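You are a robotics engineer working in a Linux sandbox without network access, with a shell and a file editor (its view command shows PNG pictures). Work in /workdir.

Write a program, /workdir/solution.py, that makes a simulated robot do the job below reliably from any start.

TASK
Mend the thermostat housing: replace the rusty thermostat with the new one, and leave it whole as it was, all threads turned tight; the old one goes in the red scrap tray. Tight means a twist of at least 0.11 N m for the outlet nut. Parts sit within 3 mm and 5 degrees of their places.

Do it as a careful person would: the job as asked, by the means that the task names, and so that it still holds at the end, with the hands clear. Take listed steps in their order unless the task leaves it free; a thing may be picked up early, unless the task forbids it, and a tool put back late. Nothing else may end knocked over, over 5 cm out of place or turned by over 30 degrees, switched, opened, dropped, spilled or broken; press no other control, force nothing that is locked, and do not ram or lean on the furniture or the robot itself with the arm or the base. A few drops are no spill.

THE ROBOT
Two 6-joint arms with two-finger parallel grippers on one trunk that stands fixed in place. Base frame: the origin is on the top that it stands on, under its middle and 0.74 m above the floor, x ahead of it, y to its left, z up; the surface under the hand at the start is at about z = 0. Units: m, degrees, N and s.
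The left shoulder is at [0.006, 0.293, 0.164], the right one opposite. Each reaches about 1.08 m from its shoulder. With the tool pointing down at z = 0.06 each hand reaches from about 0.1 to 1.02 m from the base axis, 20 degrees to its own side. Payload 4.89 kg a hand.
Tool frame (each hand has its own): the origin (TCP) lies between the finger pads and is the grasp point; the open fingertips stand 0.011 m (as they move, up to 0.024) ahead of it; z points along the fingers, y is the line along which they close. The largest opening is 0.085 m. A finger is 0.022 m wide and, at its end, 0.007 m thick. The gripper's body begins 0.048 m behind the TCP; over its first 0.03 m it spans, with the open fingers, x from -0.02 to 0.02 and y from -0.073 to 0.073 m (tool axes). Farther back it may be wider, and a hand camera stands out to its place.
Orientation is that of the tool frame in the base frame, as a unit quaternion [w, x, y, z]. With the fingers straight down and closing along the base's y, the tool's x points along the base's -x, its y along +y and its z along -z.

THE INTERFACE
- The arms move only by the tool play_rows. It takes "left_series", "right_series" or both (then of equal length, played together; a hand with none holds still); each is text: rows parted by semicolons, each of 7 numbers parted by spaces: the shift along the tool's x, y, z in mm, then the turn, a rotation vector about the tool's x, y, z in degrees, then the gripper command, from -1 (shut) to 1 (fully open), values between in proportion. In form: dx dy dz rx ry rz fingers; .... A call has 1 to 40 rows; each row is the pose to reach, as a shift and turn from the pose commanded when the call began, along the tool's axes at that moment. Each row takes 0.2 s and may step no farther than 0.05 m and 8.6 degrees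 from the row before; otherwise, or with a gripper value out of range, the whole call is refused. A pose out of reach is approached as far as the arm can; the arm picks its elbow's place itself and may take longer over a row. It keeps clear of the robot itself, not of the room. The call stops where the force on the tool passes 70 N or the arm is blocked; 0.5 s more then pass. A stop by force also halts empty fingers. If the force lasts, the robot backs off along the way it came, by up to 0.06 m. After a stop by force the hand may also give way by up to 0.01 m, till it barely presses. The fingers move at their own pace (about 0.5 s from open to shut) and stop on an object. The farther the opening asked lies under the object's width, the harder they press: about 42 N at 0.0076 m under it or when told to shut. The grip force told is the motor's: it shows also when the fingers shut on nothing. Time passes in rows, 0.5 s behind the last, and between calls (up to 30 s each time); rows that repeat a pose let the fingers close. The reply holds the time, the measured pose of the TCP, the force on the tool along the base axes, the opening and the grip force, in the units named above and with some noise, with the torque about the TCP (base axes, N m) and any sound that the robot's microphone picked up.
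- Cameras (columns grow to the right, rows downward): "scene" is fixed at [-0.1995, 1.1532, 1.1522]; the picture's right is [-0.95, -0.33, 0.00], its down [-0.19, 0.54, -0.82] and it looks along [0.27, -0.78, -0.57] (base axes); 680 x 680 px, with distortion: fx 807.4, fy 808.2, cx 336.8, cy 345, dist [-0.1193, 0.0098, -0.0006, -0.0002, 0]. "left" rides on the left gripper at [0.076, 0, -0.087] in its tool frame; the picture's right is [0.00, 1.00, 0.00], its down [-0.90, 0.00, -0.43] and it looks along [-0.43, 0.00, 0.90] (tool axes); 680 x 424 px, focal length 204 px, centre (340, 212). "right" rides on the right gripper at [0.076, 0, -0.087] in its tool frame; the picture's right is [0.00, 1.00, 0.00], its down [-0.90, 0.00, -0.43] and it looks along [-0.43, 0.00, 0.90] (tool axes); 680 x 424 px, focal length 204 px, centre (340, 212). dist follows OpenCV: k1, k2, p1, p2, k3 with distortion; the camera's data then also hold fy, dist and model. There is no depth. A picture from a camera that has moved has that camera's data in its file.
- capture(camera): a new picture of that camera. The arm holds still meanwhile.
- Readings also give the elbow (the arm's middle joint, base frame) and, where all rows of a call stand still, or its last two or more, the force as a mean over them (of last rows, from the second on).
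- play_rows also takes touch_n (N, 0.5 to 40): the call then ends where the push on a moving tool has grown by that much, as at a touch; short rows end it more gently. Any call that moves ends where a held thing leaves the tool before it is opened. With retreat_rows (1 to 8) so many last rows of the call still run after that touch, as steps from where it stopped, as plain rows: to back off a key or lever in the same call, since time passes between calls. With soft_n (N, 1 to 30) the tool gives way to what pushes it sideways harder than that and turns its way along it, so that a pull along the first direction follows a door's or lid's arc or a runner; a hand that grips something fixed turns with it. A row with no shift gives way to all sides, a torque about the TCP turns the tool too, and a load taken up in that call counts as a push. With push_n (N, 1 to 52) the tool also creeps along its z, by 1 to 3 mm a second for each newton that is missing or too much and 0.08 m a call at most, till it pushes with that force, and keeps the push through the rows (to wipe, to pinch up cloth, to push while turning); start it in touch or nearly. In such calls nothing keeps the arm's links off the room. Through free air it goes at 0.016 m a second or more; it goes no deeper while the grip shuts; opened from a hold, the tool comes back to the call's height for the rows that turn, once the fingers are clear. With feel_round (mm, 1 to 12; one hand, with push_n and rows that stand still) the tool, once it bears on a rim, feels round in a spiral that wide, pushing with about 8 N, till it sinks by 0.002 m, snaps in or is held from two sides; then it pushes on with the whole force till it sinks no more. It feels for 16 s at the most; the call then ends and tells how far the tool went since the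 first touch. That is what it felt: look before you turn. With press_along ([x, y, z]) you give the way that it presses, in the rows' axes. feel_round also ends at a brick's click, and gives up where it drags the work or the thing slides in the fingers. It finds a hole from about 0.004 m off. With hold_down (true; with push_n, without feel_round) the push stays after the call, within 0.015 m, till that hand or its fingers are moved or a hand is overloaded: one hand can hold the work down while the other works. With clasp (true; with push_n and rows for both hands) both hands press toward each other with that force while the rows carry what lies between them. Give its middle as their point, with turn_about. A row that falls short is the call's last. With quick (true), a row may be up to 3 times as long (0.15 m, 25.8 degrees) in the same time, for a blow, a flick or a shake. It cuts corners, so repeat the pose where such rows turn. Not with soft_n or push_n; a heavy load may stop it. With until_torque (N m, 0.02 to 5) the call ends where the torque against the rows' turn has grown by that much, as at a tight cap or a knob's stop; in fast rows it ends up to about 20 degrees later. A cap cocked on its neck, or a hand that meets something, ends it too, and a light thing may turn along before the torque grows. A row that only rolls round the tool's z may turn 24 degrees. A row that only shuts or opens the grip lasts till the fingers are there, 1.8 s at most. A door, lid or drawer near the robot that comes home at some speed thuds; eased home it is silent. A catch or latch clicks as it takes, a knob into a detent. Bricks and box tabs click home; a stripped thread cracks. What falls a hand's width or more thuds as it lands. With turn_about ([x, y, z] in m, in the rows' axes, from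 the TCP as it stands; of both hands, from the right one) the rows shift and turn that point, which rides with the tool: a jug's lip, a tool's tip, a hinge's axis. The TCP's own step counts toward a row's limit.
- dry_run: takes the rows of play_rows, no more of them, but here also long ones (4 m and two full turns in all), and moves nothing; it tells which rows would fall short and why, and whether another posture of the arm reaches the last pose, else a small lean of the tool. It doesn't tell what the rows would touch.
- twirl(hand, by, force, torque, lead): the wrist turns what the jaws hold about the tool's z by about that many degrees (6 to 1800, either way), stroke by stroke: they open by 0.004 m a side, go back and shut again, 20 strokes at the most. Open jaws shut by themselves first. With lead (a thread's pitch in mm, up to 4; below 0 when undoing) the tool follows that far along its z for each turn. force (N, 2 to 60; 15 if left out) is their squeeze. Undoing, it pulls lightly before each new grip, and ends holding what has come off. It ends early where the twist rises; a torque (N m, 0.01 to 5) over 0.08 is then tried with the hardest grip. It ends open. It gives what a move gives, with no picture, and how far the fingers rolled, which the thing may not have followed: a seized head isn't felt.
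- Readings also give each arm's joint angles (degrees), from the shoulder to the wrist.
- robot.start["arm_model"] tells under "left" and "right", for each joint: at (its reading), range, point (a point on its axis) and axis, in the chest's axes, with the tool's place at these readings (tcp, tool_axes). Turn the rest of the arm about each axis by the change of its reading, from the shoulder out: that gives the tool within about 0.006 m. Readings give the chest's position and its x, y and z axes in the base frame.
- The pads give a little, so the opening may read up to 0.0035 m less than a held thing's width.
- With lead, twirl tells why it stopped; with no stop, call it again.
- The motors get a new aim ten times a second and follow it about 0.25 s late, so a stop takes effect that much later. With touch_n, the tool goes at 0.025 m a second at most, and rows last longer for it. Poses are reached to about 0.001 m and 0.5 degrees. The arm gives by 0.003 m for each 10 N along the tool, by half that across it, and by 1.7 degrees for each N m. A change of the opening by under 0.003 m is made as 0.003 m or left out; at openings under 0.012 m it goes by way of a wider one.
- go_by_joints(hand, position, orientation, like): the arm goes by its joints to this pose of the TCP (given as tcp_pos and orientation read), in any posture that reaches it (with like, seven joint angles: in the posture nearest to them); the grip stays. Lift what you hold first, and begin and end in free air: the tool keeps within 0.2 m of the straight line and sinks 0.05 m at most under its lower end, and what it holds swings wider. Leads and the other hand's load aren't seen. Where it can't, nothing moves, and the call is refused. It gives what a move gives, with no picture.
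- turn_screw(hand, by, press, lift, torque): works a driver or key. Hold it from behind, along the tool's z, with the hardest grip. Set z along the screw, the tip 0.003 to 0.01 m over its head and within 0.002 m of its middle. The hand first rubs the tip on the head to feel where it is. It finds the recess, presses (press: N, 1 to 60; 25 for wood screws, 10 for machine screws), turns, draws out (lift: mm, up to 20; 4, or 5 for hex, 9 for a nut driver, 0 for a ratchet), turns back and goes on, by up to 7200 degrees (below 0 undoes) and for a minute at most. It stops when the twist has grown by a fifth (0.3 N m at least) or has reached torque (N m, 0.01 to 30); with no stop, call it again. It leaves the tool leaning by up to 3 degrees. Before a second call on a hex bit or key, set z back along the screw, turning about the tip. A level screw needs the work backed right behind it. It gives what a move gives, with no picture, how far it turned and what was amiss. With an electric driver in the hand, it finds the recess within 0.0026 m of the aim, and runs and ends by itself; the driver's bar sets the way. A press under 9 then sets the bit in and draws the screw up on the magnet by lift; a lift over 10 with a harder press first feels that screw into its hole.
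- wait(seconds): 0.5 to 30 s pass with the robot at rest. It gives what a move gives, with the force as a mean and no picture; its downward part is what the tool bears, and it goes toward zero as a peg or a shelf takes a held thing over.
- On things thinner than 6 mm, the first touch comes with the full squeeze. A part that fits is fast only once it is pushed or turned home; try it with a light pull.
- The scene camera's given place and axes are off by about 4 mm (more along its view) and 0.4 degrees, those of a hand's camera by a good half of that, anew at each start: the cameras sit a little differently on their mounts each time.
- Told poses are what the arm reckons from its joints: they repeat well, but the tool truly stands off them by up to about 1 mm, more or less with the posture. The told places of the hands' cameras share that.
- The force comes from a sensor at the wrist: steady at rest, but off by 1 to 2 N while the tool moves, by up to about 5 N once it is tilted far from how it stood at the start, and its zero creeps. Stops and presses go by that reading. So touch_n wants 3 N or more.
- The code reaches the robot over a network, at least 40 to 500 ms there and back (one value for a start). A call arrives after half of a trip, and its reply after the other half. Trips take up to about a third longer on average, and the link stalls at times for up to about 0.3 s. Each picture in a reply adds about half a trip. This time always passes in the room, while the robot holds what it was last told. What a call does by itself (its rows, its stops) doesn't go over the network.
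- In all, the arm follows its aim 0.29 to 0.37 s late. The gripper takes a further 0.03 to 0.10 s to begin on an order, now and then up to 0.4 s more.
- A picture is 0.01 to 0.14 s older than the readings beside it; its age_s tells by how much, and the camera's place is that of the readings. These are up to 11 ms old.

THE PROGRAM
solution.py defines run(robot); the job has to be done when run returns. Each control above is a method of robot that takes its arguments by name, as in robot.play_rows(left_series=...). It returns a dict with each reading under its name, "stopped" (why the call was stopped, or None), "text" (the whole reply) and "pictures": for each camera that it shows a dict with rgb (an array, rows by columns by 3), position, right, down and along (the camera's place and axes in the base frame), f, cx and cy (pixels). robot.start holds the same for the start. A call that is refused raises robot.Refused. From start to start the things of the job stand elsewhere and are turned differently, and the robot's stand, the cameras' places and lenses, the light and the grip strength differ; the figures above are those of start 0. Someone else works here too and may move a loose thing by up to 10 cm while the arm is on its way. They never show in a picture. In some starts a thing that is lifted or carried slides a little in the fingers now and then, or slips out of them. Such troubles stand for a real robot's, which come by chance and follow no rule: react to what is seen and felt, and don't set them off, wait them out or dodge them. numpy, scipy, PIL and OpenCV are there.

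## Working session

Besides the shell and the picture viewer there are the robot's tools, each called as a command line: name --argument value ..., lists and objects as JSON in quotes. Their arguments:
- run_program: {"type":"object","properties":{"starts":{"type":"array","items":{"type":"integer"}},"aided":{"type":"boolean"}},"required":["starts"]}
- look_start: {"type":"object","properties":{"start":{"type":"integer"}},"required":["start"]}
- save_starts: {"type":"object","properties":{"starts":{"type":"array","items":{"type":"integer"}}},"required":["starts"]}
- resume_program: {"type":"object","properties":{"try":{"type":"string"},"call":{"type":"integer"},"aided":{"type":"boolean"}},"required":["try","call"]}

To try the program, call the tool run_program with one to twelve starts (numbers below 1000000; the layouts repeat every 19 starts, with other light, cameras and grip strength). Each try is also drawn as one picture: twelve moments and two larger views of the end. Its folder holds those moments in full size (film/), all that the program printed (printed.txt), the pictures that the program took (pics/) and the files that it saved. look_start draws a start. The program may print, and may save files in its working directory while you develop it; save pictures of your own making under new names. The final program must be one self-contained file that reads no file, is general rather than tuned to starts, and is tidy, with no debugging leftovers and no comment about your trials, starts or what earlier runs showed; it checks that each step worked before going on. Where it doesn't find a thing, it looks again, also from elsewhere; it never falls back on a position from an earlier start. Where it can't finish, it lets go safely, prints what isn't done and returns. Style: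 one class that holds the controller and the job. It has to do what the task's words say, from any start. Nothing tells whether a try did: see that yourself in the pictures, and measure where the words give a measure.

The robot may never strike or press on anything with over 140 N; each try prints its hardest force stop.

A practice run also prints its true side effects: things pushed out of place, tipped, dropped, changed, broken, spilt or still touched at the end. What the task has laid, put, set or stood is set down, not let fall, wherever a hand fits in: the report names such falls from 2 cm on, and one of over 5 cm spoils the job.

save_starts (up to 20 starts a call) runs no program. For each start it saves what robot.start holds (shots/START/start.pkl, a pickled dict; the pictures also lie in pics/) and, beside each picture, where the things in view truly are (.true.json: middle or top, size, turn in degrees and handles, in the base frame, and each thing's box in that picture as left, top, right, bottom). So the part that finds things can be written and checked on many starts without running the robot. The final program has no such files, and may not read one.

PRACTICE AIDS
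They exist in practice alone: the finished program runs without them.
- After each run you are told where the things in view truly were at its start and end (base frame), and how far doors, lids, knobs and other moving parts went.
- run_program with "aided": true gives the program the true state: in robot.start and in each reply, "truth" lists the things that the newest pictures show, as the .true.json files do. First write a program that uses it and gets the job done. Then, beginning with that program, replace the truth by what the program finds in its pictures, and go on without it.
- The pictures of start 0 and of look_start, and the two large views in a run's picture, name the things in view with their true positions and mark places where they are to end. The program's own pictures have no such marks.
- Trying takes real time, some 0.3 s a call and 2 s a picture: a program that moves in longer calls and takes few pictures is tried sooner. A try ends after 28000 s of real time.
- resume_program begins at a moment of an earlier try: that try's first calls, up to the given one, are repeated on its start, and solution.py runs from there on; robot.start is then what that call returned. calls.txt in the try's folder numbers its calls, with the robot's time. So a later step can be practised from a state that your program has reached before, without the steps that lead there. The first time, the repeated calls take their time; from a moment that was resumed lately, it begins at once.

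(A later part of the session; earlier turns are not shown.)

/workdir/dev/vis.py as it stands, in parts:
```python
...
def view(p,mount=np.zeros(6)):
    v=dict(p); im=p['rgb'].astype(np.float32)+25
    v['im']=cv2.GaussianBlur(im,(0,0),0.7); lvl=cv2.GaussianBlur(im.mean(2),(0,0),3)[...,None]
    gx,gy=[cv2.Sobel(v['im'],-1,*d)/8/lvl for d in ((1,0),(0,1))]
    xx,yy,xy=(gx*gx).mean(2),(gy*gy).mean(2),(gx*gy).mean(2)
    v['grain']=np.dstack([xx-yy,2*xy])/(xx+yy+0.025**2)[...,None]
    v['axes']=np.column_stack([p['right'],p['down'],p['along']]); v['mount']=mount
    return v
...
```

run_program --starts '[19,22,24,29,30,31,33,34,35,36]' --aided true

```text
start 19: the program ran to its end; ended at 767 s after 301 calls; force stops 0; side effects: wj stat outlet is still touched; picture: runs/017_start19/film.png
truly, at the start (base frame, m): new thermostat middle [0.447, -0.027, 0.026], turned -93.0 degrees; outlet gasket middle [0.335, -0.03, 0.077], turned -90.0 degrees; water outlet middle [0.346, -0.03, 0.109], turned -90.0 degrees; outlet nut middle [0.386, -0.03, 0.086], turned -90.0 degrees; outlet nut middle [0.306, 0.023, 0.086], turned -90.0 degrees; outlet nut middle [0.306, -0.083, 0.086], turned -90.0 degrees; rusty thermostat middle [0.33, -0.03, 0.063], turned -90.0 degrees; leaflet middle [0.613, -0.059, 0.133], turned -90.0 degrees
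truly, at the end (base frame, m): new thermostat middle [0.447, -0.027, 0.026], turned -93.0 degrees; outlet gasket middle [0.329, -0.027, 0.224], turned -48.0 degrees; water outlet middle [0.35, -0.02, 0.251], turned -48.0 degrees; outlet nut middle [0.412, -0.217, 0.006], turned -90.0 degrees; outlet nut middle [0.22, 0.072, 0.006], turned -60.0 degrees; outlet nut middle [0.253, -0.2, 0.006], turned -120.0 degrees; red scrap tray top [0.147, -0.08, 0.004], turned 108.0 degrees; leaflet middle [0.613, -0.059, 0.133], turned -90.0 degrees; red scrap tray middle [0.147, -0.08, 0.014], turned 108.0 degrees; thermostat stand middle [0.28, 0.22, 0.017], turned -90.0 degrees
Trouble: the far nut slipped out of the fingers
Trouble: injected slide; the commanded pose is now the measured one
Trouble: the outlet didn't touch down where it should
Trouble: the outlet didn't touch down where it should
Trouble: the outlet didn't touch down where it should
Trouble: the outlet didn't touch down where it should
Trouble: the outlet didn't touch down where it should
Not done: take off the outlet; take off the gasket; put the rusty thermostat in the scrap tray; fit the new thermostat; put the gasket and the outlet back; screw the left nut on tight; screw the far nut on tight; screw the right nut on tight

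start 22: the program ran to its end; ended at 956 s after 409 calls; force stops 0; side effects: none; picture: runs/017_start22/film.png
truly, at the start (base frame, m): new thermostat middle [0.164, -0.017, 0.026], turned -48.0 degrees; outlet gasket middle [0.285, -0.03, 0.077], turned -90.0 degrees; water outlet middle [0.296, -0.03, 0.109], turned -90.0 degrees; outlet nut middle [0.336, -0.03, 0.086], turned -90.0 degrees; outlet nut middle [0.256, 0.023, 0.086], turned -90.0 degrees; outlet nut middle [0.256, -0.083, 0.086], turned -90.0 degrees; red scrap tray top [0.234, -0.282, 0.004], turned -82.0 degrees; leaflet middle [0.487, -0.096, 0.133], turned -90.0 degrees; leaflet middle [0.826, 0.05, 0.133], turned 90.0 degrees
truly, at the end (base frame, m): new thermostat middle [0.164, -0.017, 0.026], turned -48.0 degrees; outlet gasket middle [0.419, 0.206, 0.016], turned -78.0 degrees; water outlet middle [0.508, 0.33, 0.038], turned -79.0 degrees; outlet nut middle [0.188, 0.088, 0.006], turned -89.0 degrees; outlet nut middle [0.332, -0.265, 0.006], turned -120.0 degrees; rusty thermostat middle [0.28, -0.03, 0.063], turned -90.0 degrees; red scrap tray top [0.234, -0.282, 0.004], turned -82.0 degrees; leaflet middle [0.487, -0.096, 0.133], turned -90.0 degrees; thermostat stand middle [0.23, 0.22, 0.017], turned -90.0 degrees; red scrap tray middle [0.234, -0.282, 0.014], turned -82.0 degrees
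Trouble: the far nut slipped out of the fingers
Trouble: the outlet slipped out of the fingers
Trouble: the fingers missed the gasket
Trouble: the fingers missed the gasket
Trouble: the fingers missed the gasket
Trouble: the fingers missed the gasket
Trouble: the fingers missed the gasket
Not done: take off the gasket; put the rusty thermostat in the scrap tray; fit the new thermostat; put the gasket and the outlet back; screw the left nut on tight; screw the far nut on tight; screw the right nut on tight

start 24: the program ran to its end; ended at 1550 s after 921 calls; force stops 0; side effects: none; picture: runs/017_start24/film.png
truly, at the start (base frame, m): new thermostat middle [0.199, 0.055, 0.026], turned -74.0 degrees; outlet gasket middle [0.335, 0.07, 0.077], turned -90.0 degrees; water outlet middle [0.346, 0.07, 0.109], turned -90.0 degrees; outlet nut middle [0.386, 0.07, 0.086], turned -90.0 degrees; outlet nut middle [0.306, 0.123, 0.086], turned -90.0 degrees; outlet nut middle [0.306, 0.017, 0.086], turned -90.0 degrees; red scrap tray top [0.381, -0.221, 0.004], turned -76.0 degrees; leaflet middle [0.558, 0.128, 0.133], turned -103.0 degrees; red scrap tray middle [0.381, -0.221, 0.014], turned -76.0 degrees
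truly, at the end (base frame, m): new thermostat middle [0.331, 0.07, 0.063], turned -90.0 degrees; outlet gasket middle [0.335, 0.069, 0.077], turned -90.0 degrees; water outlet middle [0.346, 0.07, 0.109], turned -90.0 degrees; outlet nut middle [0.403, 0.116, 0.006], turned 41.0 degrees; outlet nut middle [0.306, 0.123, 0.086], turned -133.0 degrees; outlet nut middle [0.219, -0.072, 0.006], turned 29.0 degrees; rusty thermostat middle [0.381, -0.221, 0.03], turned -90.0 degrees; red scrap tray top [0.381, -0.221, 0.004], turned -76.0 degrees; leaflet middle [0.558, 0.128, 0.133], turned -103.0 degrees; thermostat stand middle [0.28, 0.32, 0.017], turned -90.0 degrees; red scrap tray middle [0.381, -0.221, 0.014], turned -76.0 degrees
Trouble: the right nut slipped out of the fingers
Trouble: there is no room for the hand round the right nut
Trouble: the rusty thermostat slipped out of the fingers
Trouble: the left nut slipped out of the fingers
Trouble: the far nut slipped out of the fingers
Trouble: there is no room for the hand round the far nut
Trouble: there is no room for the hand round the far nut
Trouble: there is no room for the hand round the far nut
Trouble: there is no room for the hand round the far nut
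Not done: screw the far nut on tight; screw the right nut on tight

start 29: the program ran to its end; ended at 1466 s after 849 calls; force stops 0; side effects: none; picture: runs/017_start29/film.png
truly, at the start (base frame, m): new thermostat middle [0.296, 0.202, 0.026], turned 2.0 degrees; outlet gasket middle [0.335, 0.07, 0.077], turned -90.0 degrees; water outlet middle [0.346, 0.07, 0.109], turned -90.0 degrees; outlet nut middle [0.386, 0.07, 0.086], turned -90.0 degrees; outlet nut middle [0.306, 0.123, 0.086], turned -90.0 degrees; outlet nut middle [0.306, 0.017, 0.086], turned -90.0 degrees; red scrap tray top [0.234, -0.123, 0.004], turned -62.0 degrees; leaflet middle [0.58, 0.084, 0.133], turned -96.0 degrees
truly, at the end (base frame, m): new thermostat middle [0.296, 0.202, 0.026], turned 2.0 degrees; outlet gasket middle [0.461, -0.171, 0.009], turned -95.0 degrees; water outlet middle [0.477, -0.249, 0.04], turned -90.0 degrees; outlet nut middle [0.429, 0.249, 0.006], turned 58.0 degrees; outlet nut middle [0.204, 0.12, 0.006], turned -60.0 degrees; outlet nut middle [0.374, -0.132, 0.006], turned 172.0 degrees; rusty thermostat middle [0.331, 0.07, 0.063], turned -94.0 degrees; red scrap tray top [0.234, -0.123, 0.004], turned -62.0 degrees; leaflet middle [0.58, 0.084, 0.133], turned -96.0 degrees; red scrap tray middle [0.234, -0.123, 0.014], turned -62.0 degrees; thermostat stand middle [0.28, 0.32, 0.017], turned -90.0 degrees
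Trouble: the far nut slipped out of the fingers
Trouble: the right nut slipped out of the fingers
Trouble: there is no room for the hand round the right nut
Trouble: there is no room for the hand round the right nut
Trouble: the outlet slipped out of the fingers
Trouble: the rusty thermostat slipped out of the fingers
Trouble: there is no room for the hand round the rusty thermostat
Trouble: the arm fell short of its aim
Trouble: the arm fell short of its aim
Trouble: the arm fell short of its aim
Not done: put the rusty thermostat in the scrap tray; fit the new thermostat; put the gasket and the outlet back; screw the left nut on tight; screw the far nut on tight; screw the right nut on tight

start 30: the program ran to its end; ended at 1012 s after 614 calls; force stops 0; side effects: none; picture: runs/017_start30/film.png
truly, at the start (base frame, m): new thermostat middle [0.103, 0.198, 0.026], turned 1.0 degrees; outlet gasket middle [0.285, -0.03, 0.077], turned -90.0 degrees; water outlet middle [0.296, -0.03, 0.109], turned -90.0 degrees; outlet nut middle [0.336, -0.03, 0.086], turned -90.0 degrees; outlet nut middle [0.256, 0.023, 0.086], turned -90.0 degrees; outlet nut middle [0.256, -0.083, 0.086], turned -90.0 degrees; red scrap tray top [0.21, -0.336, 0.004], turned -70.0 degrees; leaflet middle [0.557, -0.062, 0.133], turned -93.0 degrees; leaflet middle [0.826, 0.05, 0.133], turned 90.0 degrees
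truly, at the end (base frame, m): new thermostat middle [0.167, 0.229, 0.022], turned 33.0 degrees; outlet gasket middle [0.418, 0.282, 0.009], turned -75.0 degrees; water outlet middle [0.428, 0.284, 0.041], turned -75.0 degrees; outlet nut middle [0.396, 0.12, 0.006], turned -89.0 degrees; outlet nut middle [0.156, 0.072, 0.006], turned -61.0 degrees; outlet nut middle [0.204, -0.184, 0.006], turned -90.0 degrees; rusty thermostat middle [0.227, -0.33, 0.03], turned -135.0 degrees; red scrap tray top [0.21, -0.336, 0.004], turned -70.0 degrees; leaflet middle [0.557, -0.062, 0.133], turned -93.0 degrees; thermostat stand middle [0.23, 0.22, 0.017], turned -90.0 degrees; red scrap tray middle [0.21, -0.336, 0.014], turned -70.0 degrees
Trouble: the left nut slipped out of the fingers
Trouble: the far nut slipped out of the fingers
Trouble: the rusty thermostat slipped out of the fingers
Trouble: the fingers missed the new thermostat
Trouble: the hand can't get at the new thermostat
Trouble: the hand can't get at the new thermostat
Trouble: the hand can't get at the new thermostat
Trouble: the hand can't get at the new thermostat
Not done: fit the new thermostat; put the gasket and the outlet back; screw the left nut on tight; screw the far nut on tight; screw the right nut on tight

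start 31: the program ran to its end; ended at 1340 s after 722 calls; force stops 0; side effects: none; picture: runs/017_start31/film.png
truly, at the start (base frame, m): new thermostat middle [0.309, 0.041, 0.026], turned 9.0 degrees; outlet gasket middle [0.235, -0.08, 0.077], turned -90.0 degrees; water outlet middle [0.246, -0.08, 0.109], turned -90.0 degrees; outlet nut middle [0.286, -0.08, 0.086], turned -90.0 degrees; outlet nut middle [0.206, -0.027, 0.086], turned -90.0 degrees; outlet nut middle [0.206, -0.133, 0.086], turned -90.0 degrees; red scrap tray top [0.249, -0.293, 0.004], turned -57.0 degrees; leaflet middle [0.48, -0.097, 0.133], turned -89.0 degrees; air flow sensor middle [0.19, -0.54, 0.013], turned 1.0 degrees; red scrap tray middle [0.249, -0.293, 0.014], turned -57.0 degrees; leaflet middle [0.776, 0.0, 0.133], turned 90.0 degrees
truly, at the end (base frame, m): new thermostat middle [0.378, 0.292, 0.024], turned 57.0 degrees; outlet gasket middle [0.502, 0.345, 0.009], turned -75.0 degrees; water outlet middle [0.509, 0.333, 0.041], turned -75.0 degrees; outlet nut middle [0.381, 0.216, 0.006], turned -91.0 degrees; outlet nut middle [0.301, 0.184, 0.006], turned 30.0 degrees; outlet nut middle [0.333, 0.136, 0.006], turned 151.0 degrees; rusty thermostat middle [0.249, -0.293, 0.03], turned -90.0 degrees; red scrap tray top [0.249, -0.293, 0.004], turned -57.0 degrees; leaflet middle [0.48, -0.097, 0.133], turned -89.0 degrees; red scrap tray middle [0.249, -0.293, 0.014], turned -57.0 degrees; thermostat stand middle [0.18, 0.17, 0.017], turned -90.0 degrees
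Trouble: the left nut slipped out of the fingers
Trouble: the far nut slipped out of the fingers
Trouble: the outlet slipped out of the fingers
Trouble: the fingers missed the new thermostat
Trouble: the fingers missed the new thermostat
Trouble: the fingers missed the new thermostat
Trouble: the fingers missed the new thermostat
Trouble: the fingers missed the new thermostat
Not done: fit the new thermostat; put the gasket and the outlet back; screw the left nut on tight; screw the far nut on tight; screw the right nut on tight

start 33: the program ran to its end; ended at 1762 s after 956 calls; force stops 0; side effects: none; picture: runs/017_start33/film.png
truly, at the start (base frame, m): new thermostat middle [0.169, 0.004, 0.026], turned 36.0 degrees; outlet gasket middle [0.335, 0.07, 0.077], turned -90.0 degrees; water outlet middle [0.346, 0.07, 0.109], turned -90.0 degrees; outlet nut middle [0.386, 0.07, 0.086], turned -90.0 degrees; outlet nut middle [0.306, 0.123, 0.086], turned -90.0 degrees; outlet nut middle [0.306, 0.017, 0.086], turned -90.0 degrees; red scrap tray top [0.22, -0.157, 0.004], turned -70.0 degrees; leaflet middle [0.542, 0.165, 0.133], turned -86.0 degrees
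truly, at the end (base frame, m): new thermostat middle [0.331, 0.07, 0.063], turned -90.0 degrees; outlet gasket middle [0.336, 0.069, 0.077], turned -90.0 degrees; water outlet middle [0.346, 0.07, 0.109], turned -90.0 degrees; outlet nut middle [0.377, -0.049, 0.006], turned -109.0 degrees; outlet nut middle [0.306, 0.123, 0.086], turned -64.0 degrees; outlet nut middle [0.236, 0.008, 0.006], turned -121.0 degrees; rusty thermostat middle [0.22, -0.156, 0.03], turned -90.0 degrees; red scrap tray top [0.22, -0.157, 0.004], turned -70.0 degrees; leaflet middle [0.542, 0.165, 0.133], turned -86.0 degrees; thermostat stand middle [0.28, 0.32, 0.017], turned -90.0 degrees; red scrap tray middle [0.22, -0.157, 0.014], turned -70.0 degrees
Trouble: the far nut slipped out of the fingers
Trouble: the outlet slipped out of the fingers
Trouble: the rusty thermostat slipped out of the fingers
Trouble: there is no room for the hand round the new thermostat
Trouble: the thread doesn't hold the left nut
Trouble: the thread doesn't hold the left nut
Trouble: there is no room for the hand round the far nut
Trouble: there is no room for the hand round the far nut
Trouble: there is no room for the hand round the far nut
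Trouble: there is no room for the hand round the far nut
Trouble: there is no room for the hand round the far nut
Not done: screw the far nut on tight; screw the right nut on tight

start 34: the program ran to its end; ended at 1333 s after 652 calls; force stops 0; side effects: none; picture: runs/017_start34/film.png
truly, at the start (base frame, m): new thermostat middle [0.347, 0.136, 0.026], turned 154.0 degrees; outlet gasket middle [0.285, 0.02, 0.077], turned -90.0 degrees; water outlet middle [0.296, 0.02, 0.109], turned -90.0 degrees; outlet nut middle [0.336, 0.02, 0.086], turned -90.0 degrees; outlet nut middle [0.256, 0.073, 0.086], turned -90.0 degrees; outlet nut middle [0.256, -0.033, 0.086], turned -90.0 degrees; red scrap tray top [0.127, -0.114, 0.004], turned -109.0 degrees; leaflet middle [0.523, -0.001, 0.133], turned -94.0 degrees; leaflet middle [0.826, 0.1, 0.133], turned 90.0 degrees
truly, at the end (base frame, m): new thermostat middle [0.364, 0.267, 0.024], turned 89.0 degrees; outlet gasket middle [0.241, -0.295, 0.009], turned -75.0 degrees; water outlet middle [0.251, -0.292, 0.041], turned -75.0 degrees; outlet nut middle [0.363, -0.264, 0.006], turned -90.0 degrees; outlet nut middle [0.172, 0.104, 0.006], turned -59.0 degrees; outlet nut middle [0.236, -0.168, 0.006], turned -91.0 degrees; rusty thermostat middle [0.127, -0.113, 0.03], turned -90.0 degrees; red scrap tray top [0.127, -0.114, 0.004], turned -109.0 degrees; leaflet middle [0.523, -0.001, 0.133], turned -94.0 degrees; red scrap tray middle [0.127, -0.114, 0.014], turned -109.0 degrees; thermostat stand middle [0.23, 0.27, 0.017], turned -90.0 degrees
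Trouble: the right nut slipped out of the fingers
Trouble: the outlet slipped out of the fingers
Trouble: the rusty thermostat slipped out of the fingers
Trouble: there is no room for the hand round the new thermostat
Trouble: the fingers missed the new thermostat
Trouble: the fingers missed the new thermostat
Trouble: there is no room for the hand round the new thermostat
Trouble: there is no room for the hand round the new thermostat
Not done: fit the new thermostat; put the gasket and the outlet back; screw the left nut on tight; screw the far nut on tight; screw the right nut on tight

start 35: the program ran to its end; ended at 617 s after 314 calls; force stops 0; side effects: none; picture: runs/017_start35/film.png
truly, at the start (base frame, m): new thermostat middle [0.438, -0.003, 0.026], turned 60.0 degrees; outlet gasket middle [0.335, 0.07, 0.077], turned -90.0 degrees; water outlet middle [0.346, 0.07, 0.109], turned -90.0 degrees; outlet nut middle [0.386, 0.07, 0.086], turned -90.0 degrees; outlet nut middle [0.306, 0.123, 0.086], turned -90.0 degrees; outlet nut middle [0.306, 0.017, 0.086], turned -90.0 degrees; red scrap tray top [0.147, 0.045, 0.004], turned 74.0 degrees; leaflet middle [0.616, 0.019, 0.133], turned -91.0 degrees; thermostat stand middle [0.28, 0.32, 0.017], turned -90.0 degrees
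truly, at the end (base frame, m): new thermostat middle [0.438, -0.003, 0.026], turned 60.0 degrees; outlet gasket middle [0.335, 0.07, 0.077], turned -90.0 degrees; water outlet middle [0.346, 0.07, 0.109], turned -90.0 degrees; outlet nut middle [0.429, 0.067, 0.006], turned -94.0 degrees; outlet nut middle [0.397, 0.263, 0.006], turned -59.0 degrees; outlet nut middle [0.306, 0.017, 0.086], turned -90.0 degrees; rusty thermostat middle [0.33, 0.07, 0.063], turned -90.0 degrees; red scrap tray top [0.147, 0.045, 0.004], turned 74.0 degrees; leaflet middle [0.616, 0.019, 0.133], turned -91.0 degrees; red scrap tray middle [0.147, 0.045, 0.014], turned 74.0 degrees; thermostat stand middle [0.28, 0.32, 0.017], turned -90.0 degrees
Trouble: the far nut slipped out of the fingers
Trouble: there is no room for the hand round the far nut
Trouble: there is no room for the hand round the far nut
Trouble: there is no room for the hand round the far nut
Trouble: there is no room for the hand round the far nut
Not done: take off the far nut; take off the right nut; take off the outlet; take off the gasket; put the rusty thermostat in the scrap tray; fit the new thermostat; put the gasket and the outlet back; screw the left nut on tight; screw the far nut on tight; screw the right nut on tight

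start 36: the program ran to its end; ended at 521 s after 298 calls; force stops 0; side effects: none; picture: runs/017_start36/film.png
truly, at the start (base frame, m): new thermostat middle [0.375, 0.231, 0.026], turned -36.0 degrees; outlet gasket middle [0.335, 0.07, 0.077], turned -90.0 degrees; water outlet middle [0.346, 0.07, 0.109], turned -90.0 degrees; outlet nut middle [0.386, 0.07, 0.086], turned -90.0 degrees; outlet nut middle [0.306, 0.123, 0.086], turned -90.0 degrees; outlet nut middle [0.306, 0.017, 0.086], turned -90.0 degrees; rusty thermostat middle [0.33, 0.07, 0.063], turned -90.0 degrees; leaflet middle [0.602, 0.032, 0.133], turned -85.0 degrees; thermostat stand middle [0.28, 0.32, 0.017], turned -90.0 degrees
truly, at the end (base frame, m): new thermostat middle [0.375, 0.231, 0.026], turned -36.0 degrees; outlet gasket middle [0.335, 0.07, 0.077], turned -90.0 degrees; water outlet middle [0.346, 0.07, 0.109], turned -90.0 degrees; outlet nut middle [0.204, 0.12, 0.006], turned -61.0 degrees; outlet nut middle [0.306, 0.017, 0.086], turned -90.0 degrees; rusty thermostat middle [0.33, 0.07, 0.063], turned -90.0 degrees; red scrap tray top [0.149, -0.14, 0.004], turned -123.0 degrees; leaflet middle [0.602, 0.032, 0.133], turned -85.0 degrees; thermostat stand middle [0.28, 0.32, 0.017], turned -90.0 degrees; red scrap tray middle [0.149, -0.14, 0.014], turned -123.0 degrees
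Trouble: the far nut slipped out of the fingers
Trouble: there is no room for the hand round the far nut
Trouble: there is no room for the hand round the far nut
Trouble: there is no room for the hand round the far nut
Trouble: there is no room for the hand round the far nut
Not done: take off the far nut; take off the right nut; take off the outlet; take off the gasket; put the rusty thermostat in the scrap tray; fit the new thermostat; put the gasket and the outlet back; screw the left nut on tight; screw the far nut on tight; screw the right nut on tight
```

```bash
cd /workdir && cat > dev/lg.sh <<'E'
#!/bin/bash
# compact log: run, from-pattern
awk -v pat="$2" 'BEGIN{on=(pat=="")} $0~pat{on=1} on{ if($1=="shot"){s=$0} else if($0~/recognise/){sub(/^ +/,"",s); print NR": "$0" || "s} else if($0~/PRINT|INJECT|> attempt|free_spot|pick_up|END/) print NR": "$0}' runs/$1/log.txt | sed -E 's/ +/ /g; s/\(view[,view]*\) //; s/thermostat/th/g' | cut -c1-190
E
chmod +x dev/lg.sh; for s in 24 35 36; do echo == $s; dev/lg.sh 017_start$s INJECT | grep -v "tray\|attempt" | head -$([ $s = 24 ] && echo 62 || echo 12); done
```

```text
== 24
171: INJECT drop right nut row 1
173: PRINT Trouble: the right nut slipped out of the fingers
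211: recognise right nut [ 0.2355 -0.0872 0. ] = None || shot 21 outlet nut [0.207, -0.088, 0.007] -71.0 96
249: recognise right nut [ 0.208 -0.088 0. ] = <[ 0.2016 -0.0898 0.008 ] y18.7 t97.2> || shot 27 outlet nut [0.207, -0.088, 0.007] -71.0 96
277: recognise right nut [ 0.2016 -0.0898 0. ] = <[ 0.2146 -0.0838 0.0071] y-159.5 t95.2> || shot 30 outlet nut [0.207, -0.088, 0.007] -71.0 96
278: > pick_up_fallen right nut t 507.4
279: PRINT Trouble: there is no room for the hand round the right nut
319: recognise right nut [ 0.2146 -0.0838 0. ] = <[ 0.2159 -0.0837 0.0076] y-163.9 t99.6> || shot 36 outlet nut [0.207, -0.088, 0.007] -71.0 96
347: recognise right nut [ 0.2159 -0.0837 0. ] = <[ 0.2015 -0.0898 0.0078] y18.3 t96.7> || shot 39 outlet nut [0.207, -0.088, 0.007] -71.0 96
348: > pick_up_fallen right nut t 558.8
358: free_spot = [ 0.2195 -0.0894 0.0249 90. 45. ]
398: recognise right nut [ 0.22 -0.0752 0. ] = <[ 0.2204 -0.0763 -0.0007] y-11.6 t0.0> || shot 45 outlet nut [0.22, -0.076, 0.006] 17.0 0
399: > pick_up right nut t 619.1
407: free_spot = [ 0.2263 -0.072 0.0301 0. -15. ]
426: > pick_up outlet t 654.6
433: free_spot = [ 0.1721 -0.2161 0.0636 -30. 0. ]
506: recognise rusty th [0.3306 0.0701 0.037 ] = <[0.3312 0.07 0.0368] y90.5 t0.8> || shot 61 rusty th [0.33, 0.07, 0.063] -90.0 0
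507: > pick_up rusty th t 733.1
514: INJECT drop rusty th row 19
516: PRINT Trouble: the rusty th slipped out of the fingers
561: recognise rusty th [ 0.3817 -0.2206 0. ] = <[ 0.3811 -0.2209 0.0032] y90.1 t0.3> || shot 70 rusty th [0.381, -0.221, 0.03] -90.0 0
562: > pick_up rusty th t 801.6
592: recognise rusty th [ 0.3815 -0.2206 0. ] = <[ 0.3821 -0.2205 0.0037] y90.6 t0.4> || shot 74 rusty th [0.381, -0.221, 0.03] -90.0 0
636: recognise new th [0.2 0.056 0. ] = <[0.1992 0.0552 0.0003] y106.5 t0.3> || shot 83 new th [0.199, 0.055, 0.026] -74.0 0
637: > pick_up new th t 879.3
671: recognise new th [0.3306 0.0701 0.037 ] = <[0.331 0.0707 0.0371] y90.2 t0.9> || shot 86 new th [0.331, 0.07, 0.063] -90.0 0
701: recognise outlet [ 0.1718 -0.2161 -0. ] = <[ 0.1726 -0.2157 0.0003] y15.2 t0.2> || shot 92 outlet gasket [0.177, -0.215, 0.009] -75.0 0
702: > pick_up outlet t 943.8
740: recognise outlet [0.3306 0.0701 0.068 ] = <[0.331 0.0701 0.0679] y-0.1 t0.3> || shot 96 outlet gasket [0.335, 0.069, 0.077] -90.0 0
777: recognise left nut [0.396 0.28 0. ] = None || shot 102 outlet nut [0.443, 0.237, 0.006] 59.0 0
810: recognise left nut [0.444 0.236 0. ] = <[ 0.4435 0.2368 -0.0007] y36.5 t0.0> || shot 108 outlet nut [0.443, 0.237, 0.006] 59.0 0
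811: > pick_up left nut t 1056.8
822: INJECT drop left nut row 4
824: PRINT Trouble: the left nut slipped out of the fingers
866: recognise left nut [0.3595 0.1827 0. ] = None || shot 114 water outlet [0.346, 0.07, 0.109] -90.0 0
897: recognise left nut [0.364 0.316 0. ] = <[ 0.3624 0.314 -0.0003] y33.2 t0.0> || shot 120 outlet nut [0.362, 0.314, 0.006] -120.0 0
898: > pick_up left nut t 1146.9
1024: recognise far nut [0.428 0.36 0. ] = <[0.4282 0.3595 0. ] y0.1 t0.0> || shot 126 outlet nut [0.428, 0.359, 0.006] -90.0 0
1025: > pick_up far nut t 1379.3
1034: INJECT drop far nut row 15
1036: PRINT Trouble: the far nut slipped out of the fingers
1097: recognise far nut [0.3866 0.0702 0.08 ] = None || shot 132 water outlet [0.346, 0.07, 0.109] -90.0 0
1130: recognise far nut [0.404 0.12 0. ] = <[0.4031 0.1164 0.0116] y42.3 t180.0> || shot 138 outlet nut [0.403, 0.116, 0.006] 41.0 180
1131: > pick_up_fallen far nut t 1464.2
1132: PRINT Trouble: there is no room for the hand round the far nut
1166: recognise far nut [0.4031 0.1164 0. ] = <[0.4026 0.1162 0.0131] y31.6 t180.0> || shot 142 outlet nut [0.403, 0.116, 0.006] 41.0 180
1167: > pick_up_fallen far nut t 1491.0
1168: PRINT Trouble: there is no room for the hand round the far nut
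1201: recognise far nut [0.4026 0.1162 0. ] = <[0.4027 0.116 0.0136] y24.4 t180.0> || shot 146 outlet nut [0.403, 0.116, 0.006] 41.0 180
1202: > pick_up_fallen far nut t 1513.5
1206: PRINT Trouble: there is no room for the hand round the far nut
1239: recognise far nut [0.4027 0.116 0. ] = <[0.4028 0.1159 0.0133] y26.0 t180.0> || shot 150 outlet nut [0.403, 0.116, 0.006] 41.0 180
1240: > pick_up_fallen far nut t 1536.7
1244: PRINT Trouble: there is no room for the hand round the far nut
1249: PRINT Not done: screw the far nut on tight; screw the right nut on tight
1252: END new th [ 0.0004 -0.0001 0.063 ] -90.0 0
1253: END outlet gasket [ 0.0044 -0.0011 0.077 ] -90.0 0
1254: END water outlet [ 0.0154 -0.0001 0.109 ] -90.0 0
1255: END outlet nut [0.0724 0.0459 0.006 ] 41.0 180
1256: END outlet nut [-0.0246 0.0529 0.086 ] -133.0 0
1257: END outlet nut [-0.1116 -0.1421 0.006 ] 29.0 0
1258: END rusty th [ 0.0504 -0.2911 0.03 ] -90.0 0
== 35
119: INJECT drop far nut row 1
121: PRINT Trouble: the far nut slipped out of the fingers
161: recognise far nut [0.4442 0.1353 0. ] = None || shot 18 outlet nut [0.429, 0.067, 0.006] -94.0 0
193: recognise far nut [0.428 0.072 0. ] = <[0.4291 0.0675 0. ] y-0.4 t0.0> || shot 24 outlet nut [0.429, 0.067, 0.006] -94.0 0
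216: recognise far nut [0.4291 0.0675 0. ] = <[ 0.4291 0.0677 -0.0001] y-2.0 t0.0> || shot 27 outlet nut [0.429, 0.067, 0.006] -94.0 0
217: > pick_up far nut t 413.1
221: PRINT Trouble: there is no room for the hand round the far nut
256: recognise far nut [ 0.4291 0.0677 -0. ] = <[ 0.4291 0.0676 -0.0006] y-0.4 t0.0> || shot 33 outlet nut [0.429, 0.067, 0.006] -94.0 0
278: recognise far nut [ 0.4291 0.0676 -0. ] = <[ 0.429 0.0675 -0.0003] y-0.9 t0.0> || shot 36 outlet nut [0.429, 0.067, 0.006] -94.0 0
279: > pick_up far nut t 475.4
283: PRINT Trouble: there is no room for the hand round the far nut
318: recognise far nut [ 0.429 0.0675 -0. ] = <[ 0.4291 0.0676 -0.0003] y-1.5 t0.0> || shot 42 outlet nut [0.429, 0.067, 0.006] -94.0 0
== 36
117: INJECT drop far nut row 9
119: PRINT Trouble: the far nut slipped out of the fingers
157: recognise far nut [ 0.411 -0.1231 0. ] = None || shot 18 outlet nut [0.421, -0.106, 0.008] -150.0 92
192: recognise far nut [ 0.42 -0.108 0. ] = <[ 0.4172 -0.1015 0.008 ] y-53.4 t92.9> || shot 24 outlet nut [0.421, -0.106, 0.008] -150.0 92
218: recognise far nut [ 0.4172 -0.1015 0. ] = <[ 0.4174 -0.1016 0.0071] y-54.7 t90.8> || shot 27 outlet nut [0.421, -0.106, 0.008] -150.0 92
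219: > pick_up_fallen far nut t 359.4
220: PRINT Trouble: there is no room for the hand round the far nut
257: recognise far nut [ 0.4174 -0.1016 0. ] = <[ 0.4171 -0.1014 0.0076] y-54.1 t92.0> || shot 33 outlet nut [0.421, -0.106, 0.008] -150.0 92
285: recognise far nut [ 0.4171 -0.1014 0. ] = <[ 0.4173 -0.1016 0.0076] y-54.0 t91.5> || shot 36 outlet nut [0.421, -0.106, 0.008] -150.0 92
286: > pick_up_fallen far nut t 409.0
287: PRINT Trouble: there is no room for the hand round the far nut
324: recognise far nut [ 0.4173 -0.1016 0. ] = <[ 0.4173 -0.1013 0.0073] y-54.4 t90.9> || shot 42 outlet nut [0.421, -0.106, 0.008] -150.0 92
```

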